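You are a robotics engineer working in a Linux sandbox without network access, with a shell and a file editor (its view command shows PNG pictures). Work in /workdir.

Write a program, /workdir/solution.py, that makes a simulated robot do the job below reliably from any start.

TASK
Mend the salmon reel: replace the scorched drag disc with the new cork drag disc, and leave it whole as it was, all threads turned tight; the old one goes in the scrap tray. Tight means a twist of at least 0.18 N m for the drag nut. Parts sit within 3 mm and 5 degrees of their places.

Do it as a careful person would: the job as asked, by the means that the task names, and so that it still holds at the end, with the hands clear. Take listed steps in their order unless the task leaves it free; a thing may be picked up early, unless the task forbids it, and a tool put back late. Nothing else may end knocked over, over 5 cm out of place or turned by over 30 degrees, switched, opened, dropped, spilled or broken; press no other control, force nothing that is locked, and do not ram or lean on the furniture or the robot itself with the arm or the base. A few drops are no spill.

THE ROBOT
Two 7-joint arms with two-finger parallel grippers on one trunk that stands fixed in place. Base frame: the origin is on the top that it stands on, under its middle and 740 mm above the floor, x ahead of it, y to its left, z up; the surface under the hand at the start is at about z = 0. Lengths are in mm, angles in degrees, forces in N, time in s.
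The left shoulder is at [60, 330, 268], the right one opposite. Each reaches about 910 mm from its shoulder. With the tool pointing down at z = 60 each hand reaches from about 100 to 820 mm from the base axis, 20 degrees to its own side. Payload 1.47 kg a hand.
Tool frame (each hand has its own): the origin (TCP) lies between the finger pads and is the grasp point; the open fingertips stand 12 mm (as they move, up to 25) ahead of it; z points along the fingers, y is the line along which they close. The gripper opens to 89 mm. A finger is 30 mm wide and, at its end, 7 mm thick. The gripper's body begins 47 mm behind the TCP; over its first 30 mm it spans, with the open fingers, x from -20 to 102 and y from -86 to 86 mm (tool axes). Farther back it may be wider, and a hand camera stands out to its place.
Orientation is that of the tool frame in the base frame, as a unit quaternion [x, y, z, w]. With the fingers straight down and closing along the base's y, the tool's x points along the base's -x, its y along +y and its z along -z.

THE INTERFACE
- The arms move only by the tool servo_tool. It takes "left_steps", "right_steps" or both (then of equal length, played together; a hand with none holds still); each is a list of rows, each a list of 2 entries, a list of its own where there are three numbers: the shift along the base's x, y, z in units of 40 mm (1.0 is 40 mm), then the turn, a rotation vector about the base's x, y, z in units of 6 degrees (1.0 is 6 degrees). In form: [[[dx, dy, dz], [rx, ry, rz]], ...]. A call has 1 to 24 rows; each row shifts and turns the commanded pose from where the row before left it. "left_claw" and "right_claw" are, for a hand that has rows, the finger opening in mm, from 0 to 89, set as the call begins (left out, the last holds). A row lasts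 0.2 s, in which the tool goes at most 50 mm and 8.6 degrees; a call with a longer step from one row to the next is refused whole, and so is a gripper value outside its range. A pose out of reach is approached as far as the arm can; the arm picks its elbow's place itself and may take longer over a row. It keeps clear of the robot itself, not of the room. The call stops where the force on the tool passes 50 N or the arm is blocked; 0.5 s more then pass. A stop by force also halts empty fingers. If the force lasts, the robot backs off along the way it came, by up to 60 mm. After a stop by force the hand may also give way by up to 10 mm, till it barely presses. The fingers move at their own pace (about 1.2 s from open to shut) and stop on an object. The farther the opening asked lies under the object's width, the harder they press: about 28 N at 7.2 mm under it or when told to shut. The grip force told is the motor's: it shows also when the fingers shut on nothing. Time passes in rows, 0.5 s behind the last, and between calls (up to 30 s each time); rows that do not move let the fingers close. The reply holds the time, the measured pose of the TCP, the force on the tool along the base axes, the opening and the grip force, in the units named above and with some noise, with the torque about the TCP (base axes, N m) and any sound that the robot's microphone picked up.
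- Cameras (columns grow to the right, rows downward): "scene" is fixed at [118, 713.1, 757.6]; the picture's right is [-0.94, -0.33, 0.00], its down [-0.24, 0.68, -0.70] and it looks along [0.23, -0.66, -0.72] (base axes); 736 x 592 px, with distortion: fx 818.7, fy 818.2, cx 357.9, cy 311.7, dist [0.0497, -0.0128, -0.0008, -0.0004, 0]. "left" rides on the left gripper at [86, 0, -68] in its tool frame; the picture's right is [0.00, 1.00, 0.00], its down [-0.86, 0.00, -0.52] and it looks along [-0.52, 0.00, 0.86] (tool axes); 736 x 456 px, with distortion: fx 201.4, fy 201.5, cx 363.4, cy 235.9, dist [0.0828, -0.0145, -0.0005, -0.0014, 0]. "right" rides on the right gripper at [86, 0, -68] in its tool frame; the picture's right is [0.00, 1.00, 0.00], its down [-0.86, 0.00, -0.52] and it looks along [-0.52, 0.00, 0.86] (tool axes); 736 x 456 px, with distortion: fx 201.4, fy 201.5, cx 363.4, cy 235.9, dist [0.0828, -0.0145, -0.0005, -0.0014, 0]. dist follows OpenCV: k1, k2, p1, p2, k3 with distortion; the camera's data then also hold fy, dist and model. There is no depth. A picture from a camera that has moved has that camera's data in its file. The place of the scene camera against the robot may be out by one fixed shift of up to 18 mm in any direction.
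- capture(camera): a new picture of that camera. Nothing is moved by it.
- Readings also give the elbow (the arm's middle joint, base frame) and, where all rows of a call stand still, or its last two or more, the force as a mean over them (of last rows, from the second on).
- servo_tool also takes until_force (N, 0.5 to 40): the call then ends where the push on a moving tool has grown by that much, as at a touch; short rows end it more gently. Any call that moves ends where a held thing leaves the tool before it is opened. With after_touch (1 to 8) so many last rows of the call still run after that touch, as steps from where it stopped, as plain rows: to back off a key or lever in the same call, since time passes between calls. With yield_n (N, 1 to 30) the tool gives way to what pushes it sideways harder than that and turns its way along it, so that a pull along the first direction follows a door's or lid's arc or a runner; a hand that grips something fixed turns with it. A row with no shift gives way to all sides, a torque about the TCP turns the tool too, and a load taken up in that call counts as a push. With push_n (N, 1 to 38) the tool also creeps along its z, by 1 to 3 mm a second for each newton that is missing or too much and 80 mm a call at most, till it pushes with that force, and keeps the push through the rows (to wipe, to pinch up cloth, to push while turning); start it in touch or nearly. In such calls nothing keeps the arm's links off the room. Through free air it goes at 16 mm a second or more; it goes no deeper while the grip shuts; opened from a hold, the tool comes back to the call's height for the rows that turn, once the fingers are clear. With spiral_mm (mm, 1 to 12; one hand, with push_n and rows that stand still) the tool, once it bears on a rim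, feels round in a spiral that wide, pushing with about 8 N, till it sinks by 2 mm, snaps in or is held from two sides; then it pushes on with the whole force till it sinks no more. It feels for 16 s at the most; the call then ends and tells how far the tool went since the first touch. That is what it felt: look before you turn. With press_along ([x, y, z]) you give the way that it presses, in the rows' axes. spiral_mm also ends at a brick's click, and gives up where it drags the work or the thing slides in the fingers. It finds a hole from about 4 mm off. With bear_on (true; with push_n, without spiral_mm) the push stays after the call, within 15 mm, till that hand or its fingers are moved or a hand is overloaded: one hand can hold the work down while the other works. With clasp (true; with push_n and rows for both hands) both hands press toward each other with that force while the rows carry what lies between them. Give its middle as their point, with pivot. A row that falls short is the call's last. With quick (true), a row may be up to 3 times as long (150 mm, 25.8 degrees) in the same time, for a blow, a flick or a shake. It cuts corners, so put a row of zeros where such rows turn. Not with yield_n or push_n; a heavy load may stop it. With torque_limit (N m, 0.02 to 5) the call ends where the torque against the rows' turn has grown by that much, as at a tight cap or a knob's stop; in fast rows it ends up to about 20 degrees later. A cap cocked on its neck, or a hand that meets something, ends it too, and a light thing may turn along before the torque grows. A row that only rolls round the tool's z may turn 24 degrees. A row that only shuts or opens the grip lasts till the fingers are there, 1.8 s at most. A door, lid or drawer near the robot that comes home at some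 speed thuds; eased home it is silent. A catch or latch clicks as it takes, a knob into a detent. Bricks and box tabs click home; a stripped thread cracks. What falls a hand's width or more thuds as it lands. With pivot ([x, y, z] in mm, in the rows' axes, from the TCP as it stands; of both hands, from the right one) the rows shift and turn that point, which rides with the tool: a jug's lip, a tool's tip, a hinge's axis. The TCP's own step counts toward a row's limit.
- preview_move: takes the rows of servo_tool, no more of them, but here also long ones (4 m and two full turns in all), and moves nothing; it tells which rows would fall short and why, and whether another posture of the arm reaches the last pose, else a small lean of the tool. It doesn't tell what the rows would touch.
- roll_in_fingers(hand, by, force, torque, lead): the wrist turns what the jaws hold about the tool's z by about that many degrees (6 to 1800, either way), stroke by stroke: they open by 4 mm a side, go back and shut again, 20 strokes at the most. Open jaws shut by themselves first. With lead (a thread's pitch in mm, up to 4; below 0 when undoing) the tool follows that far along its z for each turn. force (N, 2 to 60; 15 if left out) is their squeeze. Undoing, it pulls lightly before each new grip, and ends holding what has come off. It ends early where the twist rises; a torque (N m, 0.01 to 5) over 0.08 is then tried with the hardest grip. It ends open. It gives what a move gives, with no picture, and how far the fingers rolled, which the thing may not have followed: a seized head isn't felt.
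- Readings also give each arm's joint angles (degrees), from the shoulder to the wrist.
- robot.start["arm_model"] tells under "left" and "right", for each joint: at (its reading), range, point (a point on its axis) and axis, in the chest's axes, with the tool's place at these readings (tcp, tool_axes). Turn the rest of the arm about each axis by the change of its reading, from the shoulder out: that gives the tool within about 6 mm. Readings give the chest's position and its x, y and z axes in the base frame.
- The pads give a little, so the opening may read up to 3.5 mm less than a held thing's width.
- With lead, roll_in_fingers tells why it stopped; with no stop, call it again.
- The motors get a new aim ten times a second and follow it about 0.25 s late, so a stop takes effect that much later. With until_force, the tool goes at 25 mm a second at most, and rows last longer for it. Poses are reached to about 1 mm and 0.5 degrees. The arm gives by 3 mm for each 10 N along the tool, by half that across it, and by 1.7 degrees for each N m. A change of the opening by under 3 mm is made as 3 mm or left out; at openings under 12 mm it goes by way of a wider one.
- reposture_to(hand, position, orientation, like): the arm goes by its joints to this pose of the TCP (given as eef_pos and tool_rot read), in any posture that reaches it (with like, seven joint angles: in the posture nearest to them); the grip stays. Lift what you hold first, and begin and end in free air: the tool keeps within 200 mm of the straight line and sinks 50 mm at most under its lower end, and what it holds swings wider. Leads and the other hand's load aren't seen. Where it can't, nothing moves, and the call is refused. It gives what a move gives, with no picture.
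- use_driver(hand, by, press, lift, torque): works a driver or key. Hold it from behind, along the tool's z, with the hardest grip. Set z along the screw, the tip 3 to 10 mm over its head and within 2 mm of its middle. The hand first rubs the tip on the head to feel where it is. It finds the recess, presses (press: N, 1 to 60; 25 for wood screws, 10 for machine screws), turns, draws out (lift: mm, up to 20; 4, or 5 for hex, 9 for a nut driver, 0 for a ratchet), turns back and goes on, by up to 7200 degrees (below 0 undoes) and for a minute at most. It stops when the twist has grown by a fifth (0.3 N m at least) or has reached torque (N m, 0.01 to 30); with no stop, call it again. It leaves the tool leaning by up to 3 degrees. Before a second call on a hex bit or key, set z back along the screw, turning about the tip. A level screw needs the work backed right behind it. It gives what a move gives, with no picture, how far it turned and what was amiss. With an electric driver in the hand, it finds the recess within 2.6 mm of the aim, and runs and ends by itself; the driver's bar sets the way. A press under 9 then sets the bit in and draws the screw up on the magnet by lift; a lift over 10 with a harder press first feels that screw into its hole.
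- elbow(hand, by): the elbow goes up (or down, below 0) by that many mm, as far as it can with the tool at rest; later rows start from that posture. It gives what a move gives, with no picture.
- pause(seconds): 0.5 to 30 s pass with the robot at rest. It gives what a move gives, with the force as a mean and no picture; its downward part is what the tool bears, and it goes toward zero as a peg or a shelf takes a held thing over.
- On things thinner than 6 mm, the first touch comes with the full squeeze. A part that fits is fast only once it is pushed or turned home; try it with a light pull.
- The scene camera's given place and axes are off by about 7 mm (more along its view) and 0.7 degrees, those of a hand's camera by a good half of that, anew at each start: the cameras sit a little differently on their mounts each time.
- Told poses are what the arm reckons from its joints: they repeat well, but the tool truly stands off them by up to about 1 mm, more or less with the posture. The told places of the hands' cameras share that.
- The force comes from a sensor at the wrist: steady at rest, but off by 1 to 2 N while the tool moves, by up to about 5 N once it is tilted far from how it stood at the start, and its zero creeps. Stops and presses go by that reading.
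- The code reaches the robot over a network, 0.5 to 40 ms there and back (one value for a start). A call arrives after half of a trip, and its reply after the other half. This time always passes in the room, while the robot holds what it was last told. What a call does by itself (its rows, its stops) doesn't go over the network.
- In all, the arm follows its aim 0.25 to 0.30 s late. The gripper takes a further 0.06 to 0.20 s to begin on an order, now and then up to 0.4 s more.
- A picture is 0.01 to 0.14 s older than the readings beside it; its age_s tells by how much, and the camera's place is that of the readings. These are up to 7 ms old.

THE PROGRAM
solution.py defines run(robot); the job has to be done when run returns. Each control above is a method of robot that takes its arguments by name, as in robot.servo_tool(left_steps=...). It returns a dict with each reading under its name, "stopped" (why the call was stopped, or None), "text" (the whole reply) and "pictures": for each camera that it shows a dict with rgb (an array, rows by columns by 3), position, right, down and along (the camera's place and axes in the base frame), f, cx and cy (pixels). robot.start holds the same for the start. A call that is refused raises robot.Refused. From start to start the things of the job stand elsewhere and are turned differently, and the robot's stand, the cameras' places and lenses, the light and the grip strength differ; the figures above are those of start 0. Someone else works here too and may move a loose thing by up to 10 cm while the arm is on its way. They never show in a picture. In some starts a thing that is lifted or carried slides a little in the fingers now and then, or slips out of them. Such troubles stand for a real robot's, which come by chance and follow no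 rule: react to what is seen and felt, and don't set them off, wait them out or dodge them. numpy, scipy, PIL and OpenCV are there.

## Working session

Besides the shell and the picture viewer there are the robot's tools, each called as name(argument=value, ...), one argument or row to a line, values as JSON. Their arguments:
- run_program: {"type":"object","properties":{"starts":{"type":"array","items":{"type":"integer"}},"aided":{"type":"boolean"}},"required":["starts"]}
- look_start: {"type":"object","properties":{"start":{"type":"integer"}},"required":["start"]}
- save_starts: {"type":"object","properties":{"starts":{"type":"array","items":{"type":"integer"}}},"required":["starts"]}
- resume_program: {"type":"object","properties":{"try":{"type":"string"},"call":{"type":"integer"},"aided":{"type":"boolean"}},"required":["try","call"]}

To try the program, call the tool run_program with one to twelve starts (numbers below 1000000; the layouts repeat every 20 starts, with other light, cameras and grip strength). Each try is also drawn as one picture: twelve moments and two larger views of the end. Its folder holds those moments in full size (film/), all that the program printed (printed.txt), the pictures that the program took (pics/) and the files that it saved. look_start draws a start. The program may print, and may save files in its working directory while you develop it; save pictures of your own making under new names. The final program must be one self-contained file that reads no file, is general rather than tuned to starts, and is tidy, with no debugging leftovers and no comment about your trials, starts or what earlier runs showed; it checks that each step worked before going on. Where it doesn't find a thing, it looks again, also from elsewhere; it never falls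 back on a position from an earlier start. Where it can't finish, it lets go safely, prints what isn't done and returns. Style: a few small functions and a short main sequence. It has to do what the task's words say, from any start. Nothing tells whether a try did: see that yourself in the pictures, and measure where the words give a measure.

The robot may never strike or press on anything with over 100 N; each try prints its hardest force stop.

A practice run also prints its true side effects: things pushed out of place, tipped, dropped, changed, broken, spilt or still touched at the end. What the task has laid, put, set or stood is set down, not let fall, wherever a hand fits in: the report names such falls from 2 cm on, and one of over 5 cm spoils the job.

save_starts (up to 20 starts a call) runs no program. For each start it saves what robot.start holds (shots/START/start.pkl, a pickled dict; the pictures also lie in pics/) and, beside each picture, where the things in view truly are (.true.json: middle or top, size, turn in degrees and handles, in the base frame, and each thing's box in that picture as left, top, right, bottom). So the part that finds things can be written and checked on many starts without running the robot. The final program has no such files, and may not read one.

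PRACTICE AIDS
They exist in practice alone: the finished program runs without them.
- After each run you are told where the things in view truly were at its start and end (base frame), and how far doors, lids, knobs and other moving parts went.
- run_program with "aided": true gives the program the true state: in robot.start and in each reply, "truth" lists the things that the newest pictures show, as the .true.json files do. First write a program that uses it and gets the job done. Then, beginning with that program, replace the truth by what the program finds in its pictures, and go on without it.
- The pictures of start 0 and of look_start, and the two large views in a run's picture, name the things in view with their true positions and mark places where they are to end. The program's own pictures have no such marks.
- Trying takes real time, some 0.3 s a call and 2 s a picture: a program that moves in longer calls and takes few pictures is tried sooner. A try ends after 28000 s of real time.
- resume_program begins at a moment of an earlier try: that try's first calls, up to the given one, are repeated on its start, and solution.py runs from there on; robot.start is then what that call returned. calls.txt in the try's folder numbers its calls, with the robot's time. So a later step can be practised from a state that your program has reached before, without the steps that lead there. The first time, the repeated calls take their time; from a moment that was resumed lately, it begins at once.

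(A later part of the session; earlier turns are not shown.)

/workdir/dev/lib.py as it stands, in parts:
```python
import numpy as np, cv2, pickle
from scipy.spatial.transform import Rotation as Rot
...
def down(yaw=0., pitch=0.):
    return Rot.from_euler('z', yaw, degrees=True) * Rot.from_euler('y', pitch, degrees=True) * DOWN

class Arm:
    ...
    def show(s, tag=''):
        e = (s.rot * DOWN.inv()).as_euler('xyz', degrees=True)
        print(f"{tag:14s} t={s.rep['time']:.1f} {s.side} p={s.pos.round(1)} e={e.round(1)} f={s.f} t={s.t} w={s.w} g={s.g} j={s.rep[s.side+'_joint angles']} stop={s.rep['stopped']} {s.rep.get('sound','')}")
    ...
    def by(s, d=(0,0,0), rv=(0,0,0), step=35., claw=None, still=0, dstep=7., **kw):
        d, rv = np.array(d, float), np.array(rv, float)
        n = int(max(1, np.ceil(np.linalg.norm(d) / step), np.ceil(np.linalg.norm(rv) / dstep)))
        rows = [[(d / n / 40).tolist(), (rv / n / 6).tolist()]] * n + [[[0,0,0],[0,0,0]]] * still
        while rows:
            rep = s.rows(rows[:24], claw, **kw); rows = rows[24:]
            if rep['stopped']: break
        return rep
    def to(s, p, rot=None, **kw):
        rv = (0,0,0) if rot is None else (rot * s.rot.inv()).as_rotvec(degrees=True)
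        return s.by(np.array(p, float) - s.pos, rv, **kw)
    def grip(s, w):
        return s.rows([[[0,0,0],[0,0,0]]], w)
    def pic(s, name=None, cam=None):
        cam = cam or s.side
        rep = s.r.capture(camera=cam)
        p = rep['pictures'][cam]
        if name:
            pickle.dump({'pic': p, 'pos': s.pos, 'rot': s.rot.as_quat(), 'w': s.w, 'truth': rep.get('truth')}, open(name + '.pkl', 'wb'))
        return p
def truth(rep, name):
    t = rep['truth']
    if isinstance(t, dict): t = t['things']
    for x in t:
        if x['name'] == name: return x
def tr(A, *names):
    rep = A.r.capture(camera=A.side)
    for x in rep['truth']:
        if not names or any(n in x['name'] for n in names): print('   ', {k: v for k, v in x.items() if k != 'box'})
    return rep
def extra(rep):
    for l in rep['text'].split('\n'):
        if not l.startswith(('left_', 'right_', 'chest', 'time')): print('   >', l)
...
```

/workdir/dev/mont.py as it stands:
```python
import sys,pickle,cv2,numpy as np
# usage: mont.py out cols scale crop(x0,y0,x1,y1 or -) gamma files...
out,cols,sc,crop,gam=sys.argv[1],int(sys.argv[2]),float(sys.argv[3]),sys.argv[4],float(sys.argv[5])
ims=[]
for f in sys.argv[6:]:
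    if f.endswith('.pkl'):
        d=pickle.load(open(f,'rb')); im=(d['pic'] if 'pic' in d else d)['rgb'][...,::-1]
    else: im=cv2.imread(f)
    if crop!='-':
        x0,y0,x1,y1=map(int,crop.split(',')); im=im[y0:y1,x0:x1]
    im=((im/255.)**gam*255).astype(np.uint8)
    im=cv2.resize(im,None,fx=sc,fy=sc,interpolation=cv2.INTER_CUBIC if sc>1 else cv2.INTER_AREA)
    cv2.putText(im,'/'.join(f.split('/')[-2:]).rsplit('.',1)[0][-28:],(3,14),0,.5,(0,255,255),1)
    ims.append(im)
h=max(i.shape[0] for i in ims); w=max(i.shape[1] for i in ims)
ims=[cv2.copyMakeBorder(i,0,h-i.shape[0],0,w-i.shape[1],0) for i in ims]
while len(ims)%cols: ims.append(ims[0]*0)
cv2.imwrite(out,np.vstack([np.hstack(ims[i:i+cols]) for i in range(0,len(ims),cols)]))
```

```bash
cd /workdir; r=$(ls -d runs/* | tail -1); echo $r; cat $r/printed.txt | grep -v -E "collar|spool" | cut -c1-220; tail -3 $r/calls.txt
```

```text
runs/004_start0
park           t=2.6 left p=[301.5 558.9 330.8] e=[-0.1  0.   0.1] f=[-0.1  0.1 -0.2] t=[-0.01 -0.02  0.  ] w=88.8 g=0.0 j=[-74.4, -31.5, 23.1, 126.5, 12.0, 83.2, 124.2] stop=None 
               t=3.8 right p=[299.3 -67.7 329.5] e=[ 0.1 -0.2 -0. ] f=[-0.1 -0.3 -0.1] t=[0.04 0.   0.  ] w=88.8 g=0.0 j=[42.3, -24.4, 4.3, 123.8, 1.7, 80.2, -134.1] stop=None 
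               t=7.0 right p=[261.1 101.2 250.5] e=[ -0.2   0.5 -89.8] f=[-0.5 -0.5  0.2] t=[ 0.07 -0.08  0.  ] w=88.8 g=0.0 j=[39.0, 0.1, 25.8, 113.1, 0.4, 66.4, -25.4] stop=None 
               t=8.2 right p=[259.4  99.5 150.6] e=[ -0.1  -0.1 -89.9] f=[-0.1 -0.4  0. ] t=[ 0.06 -0.02  0.  ] w=54.8 g=0.1 j=[39.5, 6.9, 26.1, 123.0, -3.8, 51.1, -22.2] stop=None 
               t=9.3 right p=[260.5 100.2 149.2] e=[ -0.2   0.  -89.9] f=[-0.2 -0.2 -0.1] t=[ 0.03 -0.04  0.  ] w=54.8 g=0.1 j=[39.5, 7.1, 26.1, 122.9, -4.0, 50.8, -22.1] stop=None 
               t=10.5 right p=[259.2  99.7 122.9] e=[  0.4   0.1 -90.4] f=[0.1 0.  0.3] t=[0.   0.01 0.  ] w=54.8 g=0.0 j=[40.0, 9.5, 25.8, 125.1, -6.1, 46.2, -19.9] stop=None 
               t=11.7 right p=[260.4  99.8 121.7] e=[ -0.1   0.1 -89.9] f=[ 0.  -0.3  0.1] t=[ 0.04 -0.01  0.01] w=54.8 g=0.1 j=[39.8, 9.9, 25.8, 124.7, -5.9, 46.6, -20.8] stop=None 
               t=13.9 right p=[260.4  99.4 121.1] e=[ -0.2  -0.3 120.1] f=[-0.2 -0.4  0. ] t=[ 0.05 -0.03  0.  ] w=54.8 g=0.0 j=[51.6, 8.9, 13.6, 125.3, -2.7, 45.7, 126.8] stop=None 
               t=15.1 right p=[260.  100.5 122.1] e=[-1.000e-01  2.000e-01  1.203e+02] f=[ 0.1 -0.2 -0.1] t=[0.03 0.   0.  ] w=54.8 g=0.0 j=[51.8, 9.2, 13.7, 124.7, -3.3, 46.4, 127.3] stop=None 
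grip           t=16.5 right p=[260.3 100.7 122.2] e=[-2.000e-01  1.000e-01  1.203e+02] f=[1.5 0.7 0.2] t=[ 0.07  0.12 -0.07] w=36.0 g=27.4 j=[51.8, 9.2, 13.7, 124.7, -3.3, 46.4, 127.3] stop=None 
still          t=17.6 right p=[260.3 100.7 122.2] e=[-2.000e-01  1.000e-01  1.203e+02] f=[1.5 0.4 0.4] t=[0.1  0.03 0.1 ] w=36.0 g=27.9 j=[51.8, 9.2, 13.7, 124.7, -3.3, 46.4, 127.3] stop=None 
turn           t=19.4 right p=[260.2 100.3 122.4] e=[-1.000e-01  2.000e-01  1.799e+02] f=[ 0.2 -0.7  0.4] t=[ 0.06 -0.01  0.03] w=36.0 g=28.4 j=[46.4, 9.3, 19.1, 124.9, -4.4, 46.2, 68.4] stop=None 
turn           t=21.2 right p=[260.4 100.  122.5] e=[   0.     0.3 -119.9] f=[-0.1 -0.7  0.2] t=[ 0.05 -0.04  0.03] w=36.0 g=28.0 j=[40.9, 9.6, 24.7, 125.0, -5.5, 46.2, 9.0] stop=None 
turn           t=23.0 right p=[260.8 100.1 122.6] e=[  0.1   0.1 -59.7] f=[ 1.  -2.7 -0.1] t=[ 0.06 -0.01 -0.02] w=36.0 g=27.3 j=[35.1, 10.2, 30.6, 124.8, -7.0, 46.5, -50.1] stop=None 
turn           t=24.8 right p=[261.  100.4 122.8] e=[0.  0.  0.2] f=[ 2.9  0.6 -2. ] t=[ 0.01 -0.03 -0.03] w=36.0 g=28.2 j=[28.7, 11.1, 37.2, 124.5, -9.1, 46.9, -108.5] stop=None 
    {'name': 'drag nut', 'centre': [260.0, 100.0, 101.0], 'size': [36.0, 36.0, 23.0], 'yaw': 150.0, 'tilt': 0, 'foot_top_z': [90.0, 113.0]}
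pull           t=26.1 right p=[261.  100.4 122.8] e=[ 0.1 -0.   0.2] f=[ 3.4  1.6 -4. ] t=[ 0.05 -0.07 -0.02] w=36.0 g=27.3 j=[28.7, 11.1, 37.2, 124.6, -9.1, 46.9, -108.5] stop=None 
back           t=31.3 right p=[259.8 100.5 123.2] e=[  0.    0.  119.7] f=[0.  0.1 0.2] t=[-0.02  0.    0.  ] w=48.4 g=0.2 j=[49.8, 9.1, 15.6, 124.6, -3.4, 46.6, 127.9] stop=None 
               t=32.5 right p=[260.1  99.8 123.4] e=[  0.   0. 120.] f=[-0.1 -0.3  0.3] t=[ 0.05 -0.02  0.01] w=48.4 g=0.0 j=[49.7, 9.0, 15.7, 124.8, -3.4, 46.6, 127.5] stop=None 
grip           t=33.8 right p=[260.6 100.1 123.7] e=[-1.000e-01 -1.000e-01  1.205e+02] f=[1.9 0.7 0. ] t=[ 0.14 -0.06  0.  ] w=36.0 g=28.0 j=[49.7, 9.0, 15.7, 124.7, -3.4, 46.5, 127.1] stop=None 
still          t=35.0 right p=[260.6 100.1 123.7] e=[-1.000e-01 -1.000e-01  1.205e+02] f=[2.1 1.1 0.4] t=[ 0.08 -0.04  0.  ] w=36.0 g=28.4 j=[49.7, 9.0, 15.7, 124.7, -3.4, 46.5, 127.1] stop=None 
turn           t=36.8 right p=[260.7 100.4 123.9] e=[-1.000e-01  1.000e-01 -1.797e+02] f=[ 2.4  1.7 -0.1] t=[ 0.   -0.02 -0.03] w=36.0 g=27.4 j=[44.5, 9.3, 21.0, 124.7, -4.7, 46.5, 68.1] stop=None 
turn           t=38.6 right p=[260.6 100.7 124. ] e=[  -0.     0.2 -119.6] f=[0.7 2.3 0.2] t=[ 0.03  0.   -0.03] w=36.0 g=28.1 j=[39.1, 9.7, 26.5, 124.7, -6.0, 46.5, 9.0] stop=None 
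turn           t=40.3 right p=[260.2 100.7 124.2] e=[  0.1   0.2 -59.3] f=[ 0.5  2.8 -0.1] t=[-0.01 -0.01 -0.02] w=36.0 g=27.9 j=[38.1, 9.7, 27.5, 124.7, -6.0, 46.6, -51.2] stop=None 
turn           t=42.1 right p=[260.2 100.4 124.3] e=[0.1 0.1 0.3] f=[ 0.5 -0.3  0.4] t=[0.06 0.03 0.02] w=36.0 g=27.7 j=[32.1, 10.4, 33.7, 124.5, -7.7, 47.0, -109.7] stop=None 
    {'name': 'drag nut', 'centre': [260.0, 100.0, 102.0], 'size': [36.0, 36.0, 23.0], 'yaw': 30.0, 'tilt': 0, 'foot_top_z': [91.0, 114.0]}
pull           t=43.5 right p=[260.2 100.4 124.3] e=[0.1 0.1 0.3] f=[ 0.5  0.5 -1.8] t=[ 0.06 -0.01  0.02] w=36.0 g=28.6 j=[32.1, 10.4, 33.7, 124.6, -7.7, 47.0, -109.7] stop=None 
    {'name': 'cork drag disc', 'centre': [279.0, 315.0, 18.0], 'size': [46.0, 46.0, 9.0], 'yaw': -116.0, 'tilt': 0, 'foot_top_z': [13.0, 22.0]}
    {'name': 'drag nut', 'centre': [260.0, 100.0, 102.0], 'size': [36.0, 36.0, 23.0], 'yaw': 30.0, 'tilt': 0, 'foot_top_z': [91.0, 114.0]}
    {'name': 'reel scrap', 'top': [330.0, -210.0, 4.0], 'size': [114.0, 84.0], 'yaw': -90.0}
    {'name': 'reel leaflet', 'centre': [493.0, 119.0, 133.0], 'size': [420.0, 193.0, 265.0], 'yaw': -100.0, 'tilt': 0, 'foot_top_z': [0.0, 265.0]}
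    {'name': 'disc rest', 'centre': [279.0, 315.0, 7.0], 'size': [70.0, 70.0, 13.0], 'yaw': -116.0, 'tilt': 0, 'foot_top_z': [0.0, 13.0]}
    {'name': 'scrap tray', 'centre': [330.0, -210.0, 11.0], 'size': [120.0, 90.0, 22.0], 'yaw': -90.0, 'tilt': 0, 'foot_top_z': [0.0, 22.0]}
32 44.5 s servo_tool
33 44.5 s capture
34 44.5 s capture
```

```bash
cd /workdir; sed -i 's/^import numpy as np, cv2, pickle/import numpy as np, cv2, pickle\nnp.set_printoptions(suppress=True)/' dev/lib.py
cat > dev/e1.py <<'EOF'
def run(robot):
    L, R = Arm(robot, 'left'), Arm(robot, 'right')
    c = np.array(truth(robot.start, 'drag nut')['centre'])
    L.to([300, 560, 330], down()); L.show('park')
    R.to([300, -67, 330], down()); R.show()
    R.to([c[0], c[1], 250], down(-90)); R.show()
    R.to([c[0], c[1], 150], down(-90), claw=55); R.show()
    R.to([c[0], c[1], 122], down(-90), still=2); R.show()
    R.by(rv=(0,0,-150), dstep=20); R.show()
    z = 122
    for i in range(14):
        R.to([c[0], c[1], z], down(-240), still=2)
        R.grip(20)
        rep = R.by((0,0,1.25*5/6), rv=(0,0,300), dstep=20, still=3); R.show('turn'); extra(rep)
        z += 1.25*5/6
        tr(R, 'nut')
        p0 = R.pos
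        rep = R.by((0,0,8), step=1, until_force=6); R.show('pull'); extra(rep)
        if not rep['stopped']: break
        R.to(p0)
        R.grip(48)
        R.by(rv=(0,0,-300), dstep=20)
    R.by((0,0,40), until_force=8); R.show('lift'); tr(R); R.pic('a2')
EOF
cat dev/lib.py dev/e1.py > solution.py
```

```text
(no output)
```

run_program(
  starts=[0],
  aided=true,
)

```text
start 0: the program ran to its end; ended at 118 s after 70 calls; force stops 0; side effects: reel knob is still touched; picture: runs/005_start0/film.png
truly, at the start (base frame, mm): cork drag disc middle [279.0, 315.0, 18.0], turned -116.0 degrees; reel spool middle [260.0, 100.0, 64.0], turned -90.0 degrees; thrust collar middle [260.0, 100.0, 84.0], turned -90.0 degrees; drag nut middle [260.0, 100.0, 101.0], turned -90.0 degrees; reel scrap top [330.0, -210.0, 4.0], turned -90.0 degrees; disc rest middle [279.0, 315.0, 7.0], turned -116.0 degrees; reel leaflet middle [493.0, 119.0, 133.0], turned -100.0 degrees; scrap tray middle [330.0, -210.0, 11.0], turned -90.0 degrees
truly, at the end (base frame, mm): cork drag disc middle [279.0, 315.0, 18.0], turned -116.0 degrees; reel spool middle [260.0, 100.0, 65.0], turned -90.0 degrees; thrust collar middle [260.0, 100.0, 85.0], turned -90.0 degrees; drag nut middle [259.0, 100.0, 157.0], turned 151.0 degrees; reel leaflet middle [493.0, 119.0, 133.0], turned -100.0 degrees; disc rest middle [279.0, 315.0, 7.0], turned -116.0 degrees
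 [96.0, 119.0]}
pull           t=101.8 right p=[260.3 100.  129.7] e=[ 0.1  0.1 60.2] f=[ 1.1 -0.2 -0.2] t=[0.02 0.   0.03] w=36.0 g=28.0 j=[24.7, 10.9, 41.5, 124.1, -9.6, 48.2, -168.1] stop=stopped in row 5 (right hand): the force on the tool changed by as much as was asked; the commanded pose now lies on the row's line, as far along as the tool got 
   > right joints allow a turn about the tool's z of: [350.0, -40.0]
   > stopped in row 5 (right hand): the force on the tool changed by as much as was asked; the commanded pose now lies on the row's line, as far along as the tool got
turn           t=114.0 right p=[260.1  99.9 130.4] e=[ 0.1 -0.2 60.4] f=[3.1 1.1 0. ] t=[ 0.05 -0.07  0.  ] w=36.0 g=27.4 j=[25.4, 10.4, 40.6, 124.4, -8.9, 47.9, -168.9] stop=None 
   > right joints allow a turn about the tool's z of: [350.0, -40.0]
    {'name': 'drag nut', 'centre': [260.0, 100.0, 109.0], 'size': [36.0, 36.0, 23.0], 'yaw': 151.0, 'tilt': 0, 'foot_top_z': [97.0, 121.0]}
pull           t=116.2 right p=[259.5  99.7 138.3] e=[ 0.3 -0.  60.4] f=[ 0.1 -0.4 -0.3] t=[0.05 0.01 0.  ] w=36.0 g=28.1 j=[25.1, 9.5, 40.9, 123.8, -7.9, 49.2, -169.6] stop=None 
   > right joints allow a turn about the tool's z of: [350.0, -40.0]
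lift           t=118.4 right p=[259.6  99.6 178.8] e=[ 0.3 -0.  60.4] f=[-0.1 -0.4 -0.3] t=[ 0.06 -0.02  0.  ] w=36.0 g=27.8 j=[24.1, 5.1, 41.8, 120.9, -3.8, 55.3, -172.5] stop=None 
    {'name': 'cork drag disc', 'centre': [279.0, 315.0, 18.0], 'size': [46.0, 46.0, 9.0], 'yaw': -116.0, 'tilt': 0, 'foot_top_z': [13.0, 22.0]}
    {'name': 'reel spool', 'centre': [260.0, 100.0, 65.0], 'size': [112.0, 112.0, 47.0], 'yaw': -90.0, 'tilt': 0, 'foot_top_z': [41.0, 88.0]}
    {'name': 'thrust collar', 'centre': [260.0, 100.0, 85.0], 'size': [22.0, 22.0, 9.0], 'yaw': -90.0, 'tilt': 0, 'foot_top_z': [80.0, 89.0]}
    {'name': 'drag nut', 'centre': [259.0, 100.0, 157.0], 'size': [36.0, 36.0, 23.0], 'yaw': 151.0, 'tilt': 0, 'foot_top_z': [146.0, 169.0]}
    {'name': 'reel scrap', 'top': [330.0, -210.0, 4.0], 'size': [114.0, 84.0], 'yaw': -90.0}
    {'name': 'reel leaflet', 'centre': [493.0, 119.0, 133.0], 'size': [420.0, 193.0, 265.0], 'yaw': -100.0, 'tilt': 0, 'foot_top_z': [0.0, 265.0]}
    {'name': 'disc rest', 'centre': [279.0, 315.0, 7.0], 'size': [70.0, 70.0, 13.0], 'yaw': -116.0, 'tilt': 0, 'foot_top_z': [0.0, 13.0]}
    {'name': 'scrap tray', 'centre': [330.0, -210.0, 11.0], 'size': [120.0, 90.0, 22.0], 'yaw': -90.0, 'tilt': 0, 'foot_top_z': [0.0, 22.0]}
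```

```bash
cd /workdir; r=$(ls -d runs/* | tail -1); echo $r; head -40 $r/printed.txt | cut -c1-250; tail -3 $r/calls.txt
```

```text
runs/005_start0
park           t=2.6 left p=[301.5 558.9 330.8] e=[-0.1  0.   0.1] f=[-0.1  0.1 -0.2] t=[-0.01 -0.02  0.  ] w=88.8 g=0.0 j=[-74.4, -31.5, 23.1, 126.5, 12.0, 83.2, 124.2] stop=None 
               t=3.8 right p=[299.3 -67.7 329.5] e=[ 0.1 -0.2 -0. ] f=[-0.1 -0.3 -0.1] t=[0.04 0.   0.  ] w=88.8 g=0.0 j=[42.3, -24.4, 4.3, 123.8, 1.7, 80.2, -134.1] stop=None 
               t=7.0 right p=[261.1 101.2 250.5] e=[ -0.2   0.5 -89.8] f=[-0.5 -0.5  0.2] t=[ 0.07 -0.08  0.  ] w=88.8 g=0.0 j=[39.0, 0.1, 25.8, 113.1, 0.4, 66.4, -25.4] stop=None 
               t=8.2 right p=[259.4  99.5 150.6] e=[ -0.1  -0.1 -89.9] f=[-0.1 -0.4  0. ] t=[ 0.06 -0.02  0.  ] w=54.8 g=0.1 j=[39.5, 6.9, 26.1, 123.0, -3.8, 51.1, -22.2] stop=None 
               t=9.3 right p=[260.  100.  121.1] e=[ -0.2   0.  -89.9] f=[-0.4 -0.1  0. ] t=[ 0.02 -0.07  0.  ] w=54.8 g=0.1 j=[39.8, 10.0, 25.8, 124.7, -5.9, 46.5, -20.7] stop=None 
               t=11.5 right p=[260.2  99.4 121.9] e=[  0.1  -0.4 119.8] f=[ 0.1 -0.2  0.2] t=[0.03 0.01 0.  ] w=54.8 g=0.1 j=[51.7, 8.9, 13.5, 125.1, -2.4, 46.1, 126.9] stop=None 
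turn           t=18.2 right p=[260.8 100.6 122.7] e=[ 0.5  0.1 60.4] f=[ 2.9  0.5 -0.2] t=[0.26 0.19 0.03] w=36.0 g=27.9 j=[24.4, 11.9, 41.5, 124.3, -10.1, 47.2, -168.1] stop=None 
   > right joints allow a turn about the tool's z of: [350.0, -40.0]
    {'name': 'drag nut', 'centre': [260.0, 100.0, 102.0], 'size': [36.0, 36.0, 23.0], 'yaw': -150.0, 'tilt': 0, 'foot_top_z': [90.0, 113.0]}
pull           t=19.4 right p=[260.8 100.6 122.7] e=[ 0.5  0.2 60.7] f=[ 1.1 -0.2  0.3] t=[ 0.05 -0.01  0.04] w=36.0 g=27.4 j=[24.4, 12.0, 41.6, 124.3, -10.1, 47.3, -168.4] stop=stopped in row 3 (right hand): the force on the tool changed by as much 
   > right joints allow a turn about the tool's z of: [350.0, -40.0]
   > stopped in row 3 (right hand): the force on the tool changed by as much as was asked; the commanded pose now lies on the row's line, as far along as the tool got
turn           t=31.9 right p=[260.   99.4 124.1] e=[-0.3  0.3 60.4] f=[-2.5 -1.3  1.2] t=[ 0.05 -0.04 -0.01] w=36.0 g=27.7 j=[25.5, 11.6, 40.8, 124.3, -10.5, 47.7, -167.6] stop=None 
   > right joints allow a turn about the tool's z of: [350.0, -40.0]
    {'name': 'drag nut', 'centre': [260.0, 100.0, 103.0], 'size': [36.0, 36.0, 23.0], 'yaw': 150.0, 'tilt': 0, 'foot_top_z': [91.0, 114.0]}
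pull           t=33.3 right p=[260.   99.4 124.1] e=[-0.2  0.3 60.3] f=[-0.6 -0.1  0. ] t=[ 0.03 -0.02  0.03] w=36.0 g=27.6 j=[25.5, 11.5, 40.8, 124.3, -10.5, 47.7, -167.3] stop=stopped in row 4 (right hand): the force on the tool changed by as much 
   > right joints allow a turn about the tool's z of: [350.0, -40.0]
   > stopped in row 4 (right hand): the force on the tool changed by as much as was asked; the commanded pose now lies on the row's line, as far along as the tool got
turn           t=45.5 right p=[260.5 100.4 124.5] e=[-0.1  0.1 60.3] f=[ 4.   3.3 -2.5] t=[ 0.07 -0.16 -0.02] w=36.0 g=28.0 j=[25.1, 11.4, 41.0, 124.5, -10.3, 47.3, -167.7] stop=None 
   > right joints allow a turn about the tool's z of: [350.0, -40.0]
    {'name': 'drag nut', 'centre': [260.0, 100.0, 104.0], 'size': [36.0, 36.0, 23.0], 'yaw': 90.0, 'tilt': 0, 'foot_top_z': [92.0, 115.0]}
pull           t=47.0 right p=[260.5 100.4 124.5] e=[-0.1  0.1 60.4] f=[1.3 0.6 0. ] t=[ 0.01 -0.03  0.03] w=36.0 g=27.7 j=[25.1, 11.4, 41.1, 124.5, -10.4, 47.3, -167.8] stop=stopped in row 5 (right hand): the force on the tool changed by as much as 
   > right joints allow a turn about the tool's z of: [350.0, -40.0]
   > stopped in row 5 (right hand): the force on the tool changed by as much as was asked; the commanded pose now lies on the row's line, as far along as the tool got
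turn           t=59.3 right p=[259.9  99.5 126.9] e=[-0.2  0.1 60.3] f=[ 0.4 -0.3  0. ] t=[ 0.03 -0.05  0.03] w=36.0 g=27.9 j=[25.0, 11.1, 41.2, 124.4, -10.1, 47.8, -167.8] stop=None 
   > right joints allow a turn about the tool's z of: [350.0, -40.0]
    {'name': 'drag nut', 'centre': [260.0, 100.0, 105.0], 'size': [36.0, 36.0, 23.0], 'yaw': 30.0, 'tilt': 0, 'foot_top_z': [93.0, 116.0]}
pull           t=60.8 right p=[259.9  99.5 126.9] e=[-0.2  0.1 60.3] f=[ 0.3 -0.2  0. ] t=[ 0.01 -0.03  0.03] w=36.0 g=27.2 j=[25.0, 11.1, 41.2, 124.4, -10.1, 47.8, -167.8] stop=stopped in row 5 (right hand): the force on the tool changed by as much 
   > right joints allow a turn about the tool's z of: [350.0, -40.0]
   > stopped in row 5 (right hand): the force on the tool changed by as much as was asked; the commanded pose now lies on the row's line, as far along as the tool got
turn           t=73.0 right p=[260.8 100.9 127.5] e=[-0.1 -0.1 60.4] f=[ 2.6  0.6 -0.7] t=[ 0.01 -0.04 -0.03] w=36.0 g=28.3 j=[24.6, 11.2, 41.6, 124.2, -10.0, 47.8, -168.1] stop=None 
   > right joints allow a turn about the tool's z of: [350.0, -40.0]
    {'name': 'drag nut', 'centre': [260.0, 100.0, 106.0], 'size': [36.0, 36.0, 23.0], 'yaw': -29.0, 'tilt': 0, 'foot_top_z': [94.0, 117.0]}
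pull           t=74.5 right p=[260.8 100.9 127.5] e=[ 0.   0.  60.7] f=[ 1.  -0.5  0. ] t=[ 0.02 -0.03  0.03] w=36.0 g=27.6 j=[24.5, 11.2, 41.6, 124.2, -10.0, 47.8, -168.3] stop=stopped in row 4 (right hand): the force on the tool changed by as much 
   > right joints allow a turn about the tool's z of: [350.0, -40.0]
   > stopped in row 4 (right hand): the force on the tool changed by as much as was asked; the commanded pose now lies on the row's line, as far along as the tool got
turn           t=86.7 right p=[260.5 100.4 128.6] e=[-0.2 -0.  60.3] f=[2.7 1.6 0. ] t=[-0.02  0.   -0.04] w=36.0 g=28.4 j=[24.8, 11.1, 41.4, 124.1, -10.1, 48.0, -167.8] stop=None 
   > right joints allow a turn about the tool's z of: [350.0, -40.0]
    {'name': 'drag nut', 'centre': [260.0, 100.0, 107.0], 'size': [36.0, 36.0, 23.0], 'yaw': -89.0, 'tilt': 0, 'foot_top_z': [95.0, 118.0]}
pull           t=88.1 right p=[260.5 100.4 128.6] e=[-0.3  0.  60.4] f=[1.1 0.3 0.2] t=[0.02 0.02 0.02] w=36.0 g=27.7 j=[24.8, 11.1, 41.5, 124.1, -10.1, 48.0, -167.9] stop=stopped in row 4 (right hand): the force on the tool changed by as much as was
68 118.4 s servo_tool
69 118.4 s capture
70 118.5 s capture
```

```bash
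cd /workdir; cat > dev/e1.py <<'EOF'
def run(robot):
    L, R = Arm(robot, 'left'), Arm(robot, 'right')
    c = np.array([260., 100, 0])
    R.by(rv=(0,0,-150), dstep=20); R.show()
    R.to([c[0], c[1], 160], down(-90), still=2); R.pic('b0'); R.show()
    n = [180, -60]
    R.to([*n, 160], down(-90)); R.pic('b1')
    R.to([*n, 45], down(-90), still=2); R.show()
    R.by((0,0,-20), step=2, until_force=3); R.show('set'); tr(R, 'nut')
    R.grip(55); R.by((0,0,30)); R.pic('b2'); tr(R, 'nut')
    R.to([*n, 160], down(-90))
    R.to([c[0], c[1], 160], down(-90), claw=40); R.pic('b3')
    R.to([c[0], c[1]-50, 135], down(-90)); R.pic('b4')
    R.to([c[0], c[1], 135], down(-90)); R.pic('b5')
    R.to([c[0], c[1], 106.5], down(-90), step=4, until_force=5); R.show(); 
    R.to([c[0], c[1], 106.5], down(-90), still=2); R.show(); R.pic('b6')
    R.grip(10); R.show('grip'); R.pic('b7')
    R.by((0,0,30), step=4, until_force=10); R.show('lift'); tr(R, 'collar', 'spool'); R.pic('b8')
    n = [180, -120]
    R.to([c[0], c[1], 160], down(-90))
    R.to([*n, 160], down(-90)); R.pic('b9')
    R.to([*n, 40], down(-90), still=2); R.show()
    R.by((0,0,-20), step=2, until_force=3); R.show('set'); tr(R, 'collar')
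    R.grip(45); R.by((0,0,30)); R.pic('b10'); tr(R, 'collar')
    R.to([*n, 160], down(-90))
    R.to([c[0], c[1], 135], down(-90)); R.pic('b11')
    R.to([c[0], c[1], 105], down(-90), still=2)
    R.by((0,0,-20), step=2, until_force=3); R.show('flange'); R.pic('b12')
    R.by((0,0,3)); R.grip(15); R.show('grip'); R.pic('b13')
    R.by((0,0,70), step=4, until_force=15); R.show('lift'); tr(R); R.pic('b14')
EOF
cat dev/lib.py dev/e1.py > solution.py
```

```text
(no output)
```

resume_program(
  try="runs/005_start0",
  call=70,
  aided=true,
)

```text
start 0: the program ran to its end; ended at 164 s after 49 calls; force stops 0; side effects: reel spool is still touched; picture: runs/006_start0/film.png
truly, at the start (base frame, mm): cork drag disc middle [279.0, 315.0, 18.0], turned -116.0 degrees; reel spool middle [260.0, 100.0, 64.0], turned -90.0 degrees; thrust collar middle [260.0, 100.0, 84.0], turned -90.0 degrees; drag nut middle [260.0, 100.0, 101.0], turned -90.0 degrees; reel scrap top [330.0, -210.0, 4.0], turned -90.0 degrees; disc rest middle [279.0, 315.0, 7.0], turned -116.0 degrees; reel leaflet middle [493.0, 119.0, 133.0], turned -100.0 degrees; scrap tray middle [330.0, -210.0, 11.0], turned -90.0 degrees
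truly, at the end (base frame, mm): cork drag disc middle [279.0, 315.0, 18.0], turned -116.0 degrees; reel spool middle [259.0, 100.0, 135.0], turned -89.0 degrees; reel leaflet middle [493.0, 119.0, 133.0], turned -100.0 degrees; disc rest middle [279.0, 315.0, 7.0], turned -116.0 degrees; scrap tray middle [330.0, -210.0, 11.0], turned -90.0 degrees
.01] w=22.1 g=27.7 j=[38.7, -22.5, 29.1, 174.0, 23.2, 27.9, -44.9] stop=None 
set            t=148.7 right p=[ 180.4 -119.9   26.8] e=[  0.2   0.  -90. ] f=[-0.1 -0.6  0.2] t=[ 0.08 -0.01  0.  ] w=22.1 g=27.4 j=[37.7, -17.7, 30.1, 174.1, 22.6, 22.9, -44.5] stop=stopped in row 9 (right hand): the force on the tool changed by as much as was asked; the commanded pose now lies on the row's line, as far along as the tool got 
    {'name': 'thrust collar', 'centre': [180.0, -120.0, 5.0], 'size': [22.0, 22.0, 9.0], 'yaw': -90.0, 'tilt': 0, 'foot_top_z': [0.0, 9.0]}
    {'name': 'thrust collar', 'centre': [180.0, -120.0, 5.0], 'size': [22.0, 22.0, 9.0], 'yaw': -90.0, 'tilt': 0, 'foot_top_z': [0.0, 9.0]}
flange         t=157.8 right p=[259.7  99.9  92.1] e=[ -0.2   0.  -89.9] f=[-0.2 -0.8  0.5] t=[ 0.1  -0.03 -0.02] w=44.9 g=0.0 j=[32.6, 14.4, 33.1, 126.1, -11.5, 42.4, -16.6] stop=stopped in row 9 (right hand): the force on the tool changed by as much as was asked; the commanded pose now lies on the row's line, as far along as the tool got 
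grip           t=159.9 right p=[260.   99.6  95.3] e=[  0.   0. -90.] f=[ 1.5 -0.3 -0.2] t=[ 0.02 -0.08 -0.01] w=28.1 g=27.4 j=[32.4, 14.0, 33.2, 126.0, -11.3, 42.8, -16.8] stop=None 
lift           t=164.1 right p=[259.7  99.4 165.8] e=[  0.    0.2 -89.9] f=[ 0.  -1.  -2.1] t=[ 0.14 -0.01 -0.01] w=28.1 g=27.5 j=[30.5, 5.8, 35.3, 122.0, -4.1, 53.3, -22.0] stop=None 
    {'name': 'cork drag disc', 'centre': [279.0, 315.0, 18.0], 'size': [46.0, 46.0, 9.0], 'yaw': -116.0, 'tilt': 0, 'foot_top_z': [13.0, 22.0]}
    {'name': 'reel spool', 'centre': [259.0, 100.0, 135.0], 'size': [112.0, 112.0, 47.0], 'yaw': -89.0, 'tilt': 0, 'foot_top_z': [111.0, 159.0]}
    {'name': 'thrust collar', 'centre': [180.0, -120.0, 5.0], 'size': [22.0, 22.0, 9.0], 'yaw': -90.0, 'tilt': 0, 'foot_top_z': [0.0, 9.0]}
    {'name': 'drag nut', 'centre': [179.0, -60.0, 12.0], 'size': [36.0, 36.0, 23.0], 'yaw': 1.0, 'tilt': 0, 'foot_top_z': [0.0, 23.0]}
    {'name': 'reel scrap', 'top': [330.0, -210.0, 4.0], 'size': [114.0, 84.0], 'yaw': -90.0}
    {'name': 'reel leaflet', 'centre': [493.0, 119.0, 133.0], 'size': [420.0, 193.0, 265.0], 'yaw': -100.0, 'tilt': 0, 'foot_top_z': [0.0, 265.0]}
    {'name': 'disc rest', 'centre': [279.0, 315.0, 7.0], 'size': [70.0, 70.0, 13.0], 'yaw': -116.0, 'tilt': 0, 'foot_top_z': [0.0, 13.0]}
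    {'name': 'scrap tray', 'centre': [330.0, -210.0, 11.0], 'size': [120.0, 90.0, 22.0], 'yaw': -90.0, 'tilt': 0, 'foot_top_z': [0.0, 22.0]}
```

```bash
cd /workdir; r=$(ls -d runs/* | tail -1); echo $r; head -22 $r/printed.txt | cut -c1-200; tail -3 $r/calls.txt; python3 dev/mont.py dev/a.png 4 1.9 240,160,490,400 0.7 $r/b{0,1,2,3,4,5,6,7,8,9,10,11,12,13,14}.pkl
```

```text
runs/006_start0
               t=120.7 right p=[259.5  99.5 178.4] e=[  0.2   0.1 -89.5] f=[ 0.  -0.8 -0.7] t=[ 0.12 -0.01  0.01] w=36.0 g=27.9 j=[31.3, 4.5, 34.5, 121.2, -3.3, 55.0, -23.0] stop=None 
               t=121.8 right p=[260.1 100.4 160. ] e=[ -0.1   0.1 -90.2] f=[-0.2 -0.7 -0.2] t=[ 0.1  -0.04  0.  ] w=36.0 g=27.9 j=[31.5, 6.5, 34.3, 122.2, -4.4, 52.4, -21.5] stop=None 
               t=125.5 right p=[179.1 -59.7  45. ] e=[  0.2  -0.  -89.6] f=[ 0.  -0.5 -0.3] t=[ 0.08  0.   -0.01] w=36.0 g=27.9 j=[34.5, -12.1, 35.4, 163.9, 15.4, 26.9, -35.0] stop=None 
set            t=127.6 right p=[179.6 -59.3  33.2] e=[  0.2  -0.  -89.6] f=[ 0.5 -0.5  0.4] t=[ 0.08  0.04 -0.01] w=36.0 g=28.1 j=[32.9, -8.6, 36.4, 164.1, 12.6, 23.4, -33.0] stop=stopped in row 8 (ri
    {'name': 'drag nut', 'centre': [179.0, -60.0, 12.0], 'size': [36.0, 36.0, 23.0], 'yaw': 1.0, 'tilt': 0, 'foot_top_z': [0.0, 23.0]}
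    {'name': 'drag nut', 'centre': [179.0, -60.0, 12.0], 'size': [36.0, 36.0, 23.0], 'yaw': 1.0, 'tilt': 0, 'foot_top_z': [0.0, 23.0]}
               t=136.8 right p=[259.9  99.9 106.1] e=[ -0.2   0.3 -89.7] f=[ 0.1 -0.7  0. ] t=[0.09 0.01 0.01] w=40.4 g=0.0 j=[31.6, 12.6, 34.1, 125.7, -9.7, 44.1, -18.3] stop=None 
               t=138.0 right p=[261.  100.2 107.1] e=[  0.   -0.2 -90.1] f=[ 0.1 -0.5 -0.1] t=[ 0.07  0.01 -0.01] w=40.4 g=0.1 j=[31.9, 12.8, 34.0, 125.1, -10.2, 44.9, -17.4] stop=None 
grip           t=139.4 right p=[260.3 100.  107.2] e=[  0.   -0.2 -90.1] f=[ 0.7 -0.8  0.1] t=[ 0.09 -0.05  0.01] w=22.1 g=27.9 j=[31.9, 12.7, 34.0, 125.3, -10.2, 44.8, -17.4] stop=None 
lift           t=141.6 right p=[260.1  99.9 137.1] e=[  0.   -0.2 -90.1] f=[-0.1 -0.4 -0.1] t=[ 0.04 -0.02  0.  ] w=22.1 g=27.9 j=[31.0, 9.1, 35.0, 123.6, -7.0, 49.3, -19.6] stop=None 
    {'name': 'reel spool', 'centre': [260.0, 100.0, 65.0], 'size': [112.0, 112.0, 47.0], 'yaw': -90.0, 'tilt': 0, 'foot_top_z': [41.0, 88.0]}
    {'name': 'thrust collar', 'centre': [259.0, 100.0, 114.0], 'size': [22.0, 22.0, 9.0], 'yaw': -90.0, 'tilt': 0, 'foot_top_z': [110.0, 119.0]}
               t=146.4 right p=[ 180.  -120.5   40.1] e=[  0.2   0.  -90. ] f=[ 0.1 -0.5 -0.4] t=[ 0.07  0.01 -0.01] w=22.1 g=27.7 j=[38.7, -22.5, 29.1, 174.0, 23.2, 27.9, -44.9] stop=None 
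set            t=148.7 right p=[ 180.4 -119.9   26.8] e=[  0.2   0.  -90. ] f=[-0.1 -0.6  0.2] t=[ 0.08 -0.01  0.  ] w=22.1 g=27.4 j=[37.7, -17.7, 30.1, 174.1, 22.6, 22.9, -44.5] stop=stopped in row 9
    {'name': 'thrust collar', 'centre': [180.0, -120.0, 5.0], 'size': [22.0, 22.0, 9.0], 'yaw': -90.0, 'tilt': 0, 'foot_top_z': [0.0, 9.0]}
    {'name': 'thrust collar', 'centre': [180.0, -120.0, 5.0], 'size': [22.0, 22.0, 9.0], 'yaw': -90.0, 'tilt': 0, 'foot_top_z': [0.0, 9.0]}
flange         t=157.8 right p=[259.7  99.9  92.1] e=[ -0.2   0.  -89.9] f=[-0.2 -0.8  0.5] t=[ 0.1  -0.03 -0.02] w=44.9 g=0.0 j=[32.6, 14.4, 33.1, 126.1, -11.5, 42.4, -16.6] stop=stopped in row 9 (ri
grip           t=159.9 right p=[260.   99.6  95.3] e=[  0.   0. -90.] f=[ 1.5 -0.3 -0.2] t=[ 0.02 -0.08 -0.01] w=28.1 g=27.4 j=[32.4, 14.0, 33.2, 126.0, -11.3, 42.8, -16.8] stop=None 
lift           t=164.1 right p=[259.7  99.4 165.8] e=[  0.    0.2 -89.9] f=[ 0.  -1.  -2.1] t=[ 0.14 -0.01 -0.01] w=28.1 g=27.5 j=[30.5, 5.8, 35.3, 122.0, -4.1, 53.3, -22.0] stop=None 
    {'name': 'cork drag disc', 'centre': [279.0, 315.0, 18.0], 'size': [46.0, 46.0, 9.0], 'yaw': -116.0, 'tilt': 0, 'foot_top_z': [13.0, 22.0]}
    {'name': 'reel spool', 'centre': [259.0, 100.0, 135.0], 'size': [112.0, 112.0, 47.0], 'yaw': -89.0, 'tilt': 0, 'foot_top_z': [111.0, 159.0]}
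    {'name': 'thrust collar', 'centre': [180.0, -120.0, 5.0], 'size': [22.0, 22.0, 9.0], 'yaw': -90.0, 'tilt': 0, 'foot_top_z': [0.0, 9.0]}
117 164.1 s servo_tool
118 164.2 s capture
119 164.2 s capture
```

View /workdir/dev/a.png

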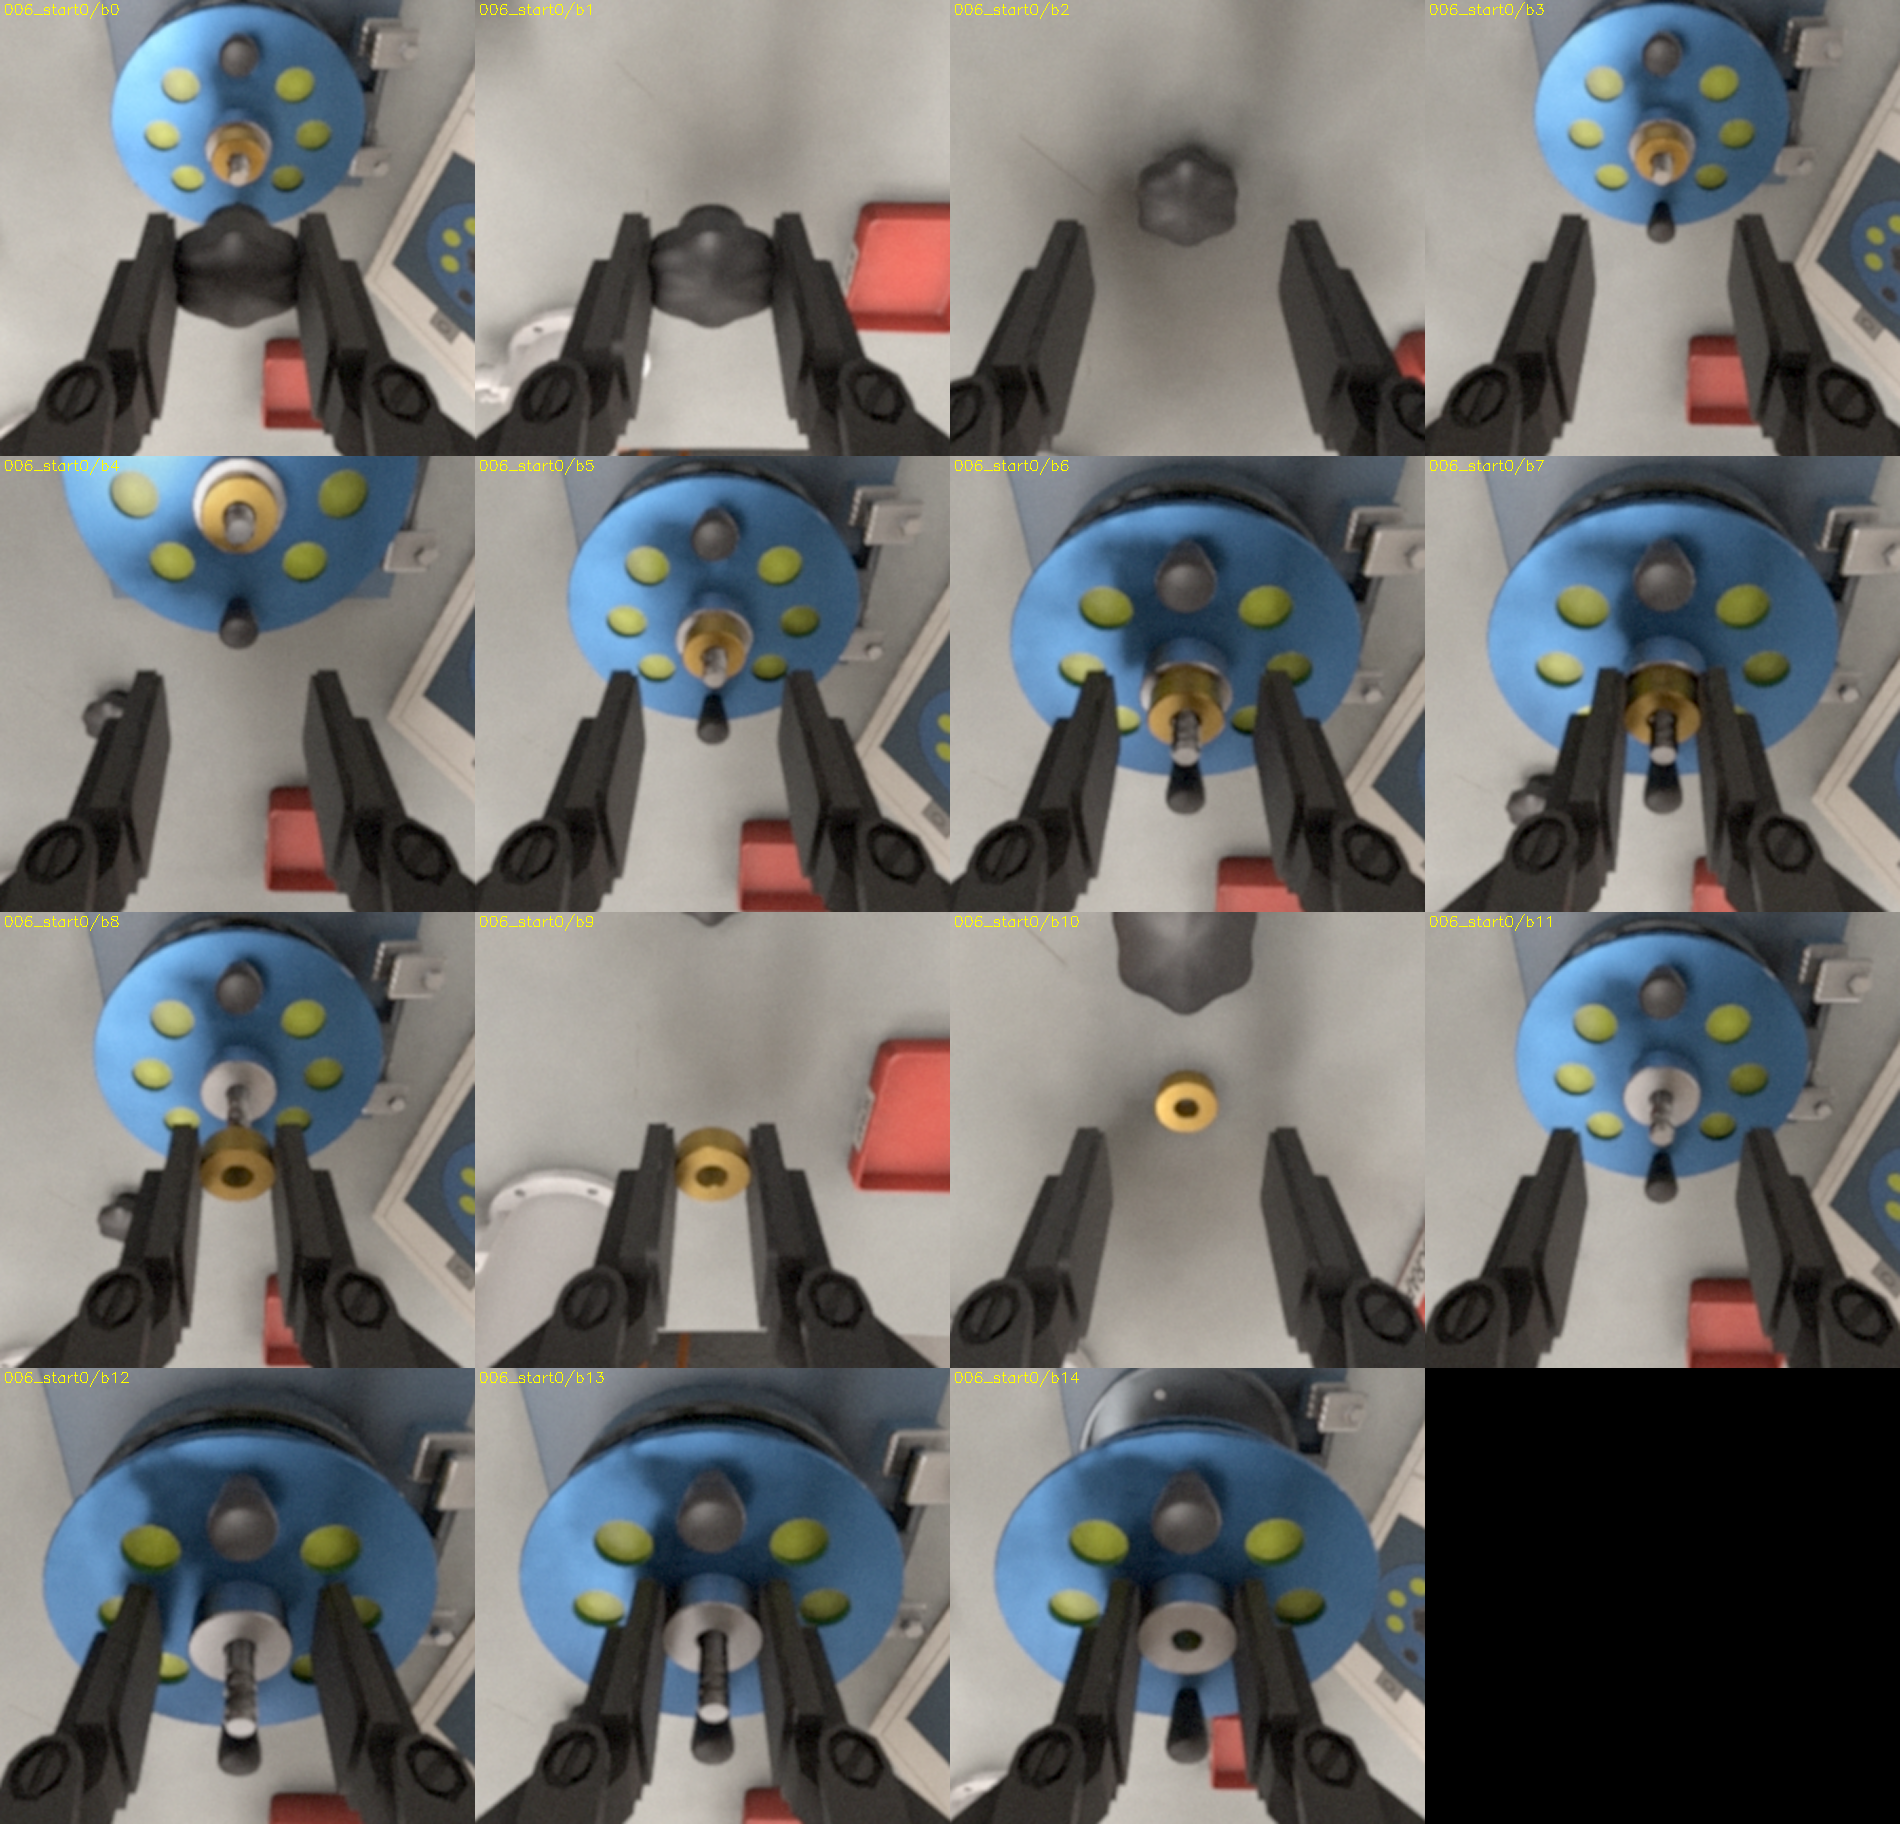

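```bash
cd /workdir; ls runs; cat > dev/e1.py <<'EOF'
def run(robot):
    L, R = Arm(robot, 'left'), Arm(robot, 'right')
    c = np.array([260., 100, 0])
    n = [290, -70]
    R.to([*n, 166], down(-90)); R.show()
    R.to([*n, 66], down(-90), still=2); R.show()
    R.by((0,0,-20), step=2, until_force=4); R.show('set'); tr(R, 'spool')
    R.grip(45); R.by((0,0,40)); R.pic('c0'); tr(R, 'spool')
    R.to([*n, 160], down(-90))
    R.to([c[0], c[1], 160], down(-90), claw=62); R.pic('c1'); tr(R)
    R.to([c[0], c[1]-60, 140], down(-90)); R.pic('c2')
    R.to([c[0], c[1]+50, 140], down(-90)); R.pic('c3')
    R.to([c[0], c[1], 140], down(-90), still=2); R.pic('c4')
    R.to([c[0], c[1], 100], down(-90), still=2); R.pic('c5')
    R.to([c[0], c[1], 75], down(-90), step=4, until_force=4); R.show(); R.pic('c6')
    R.by((0,0,-40), step=2, until_force=3); R.show('floor'); R.pic('c7')
EOF
cat dev/lib.py dev/e1.py > solution.py
```

```text
002_start0
003_start0
004_start0
005_start0
006_start0
```

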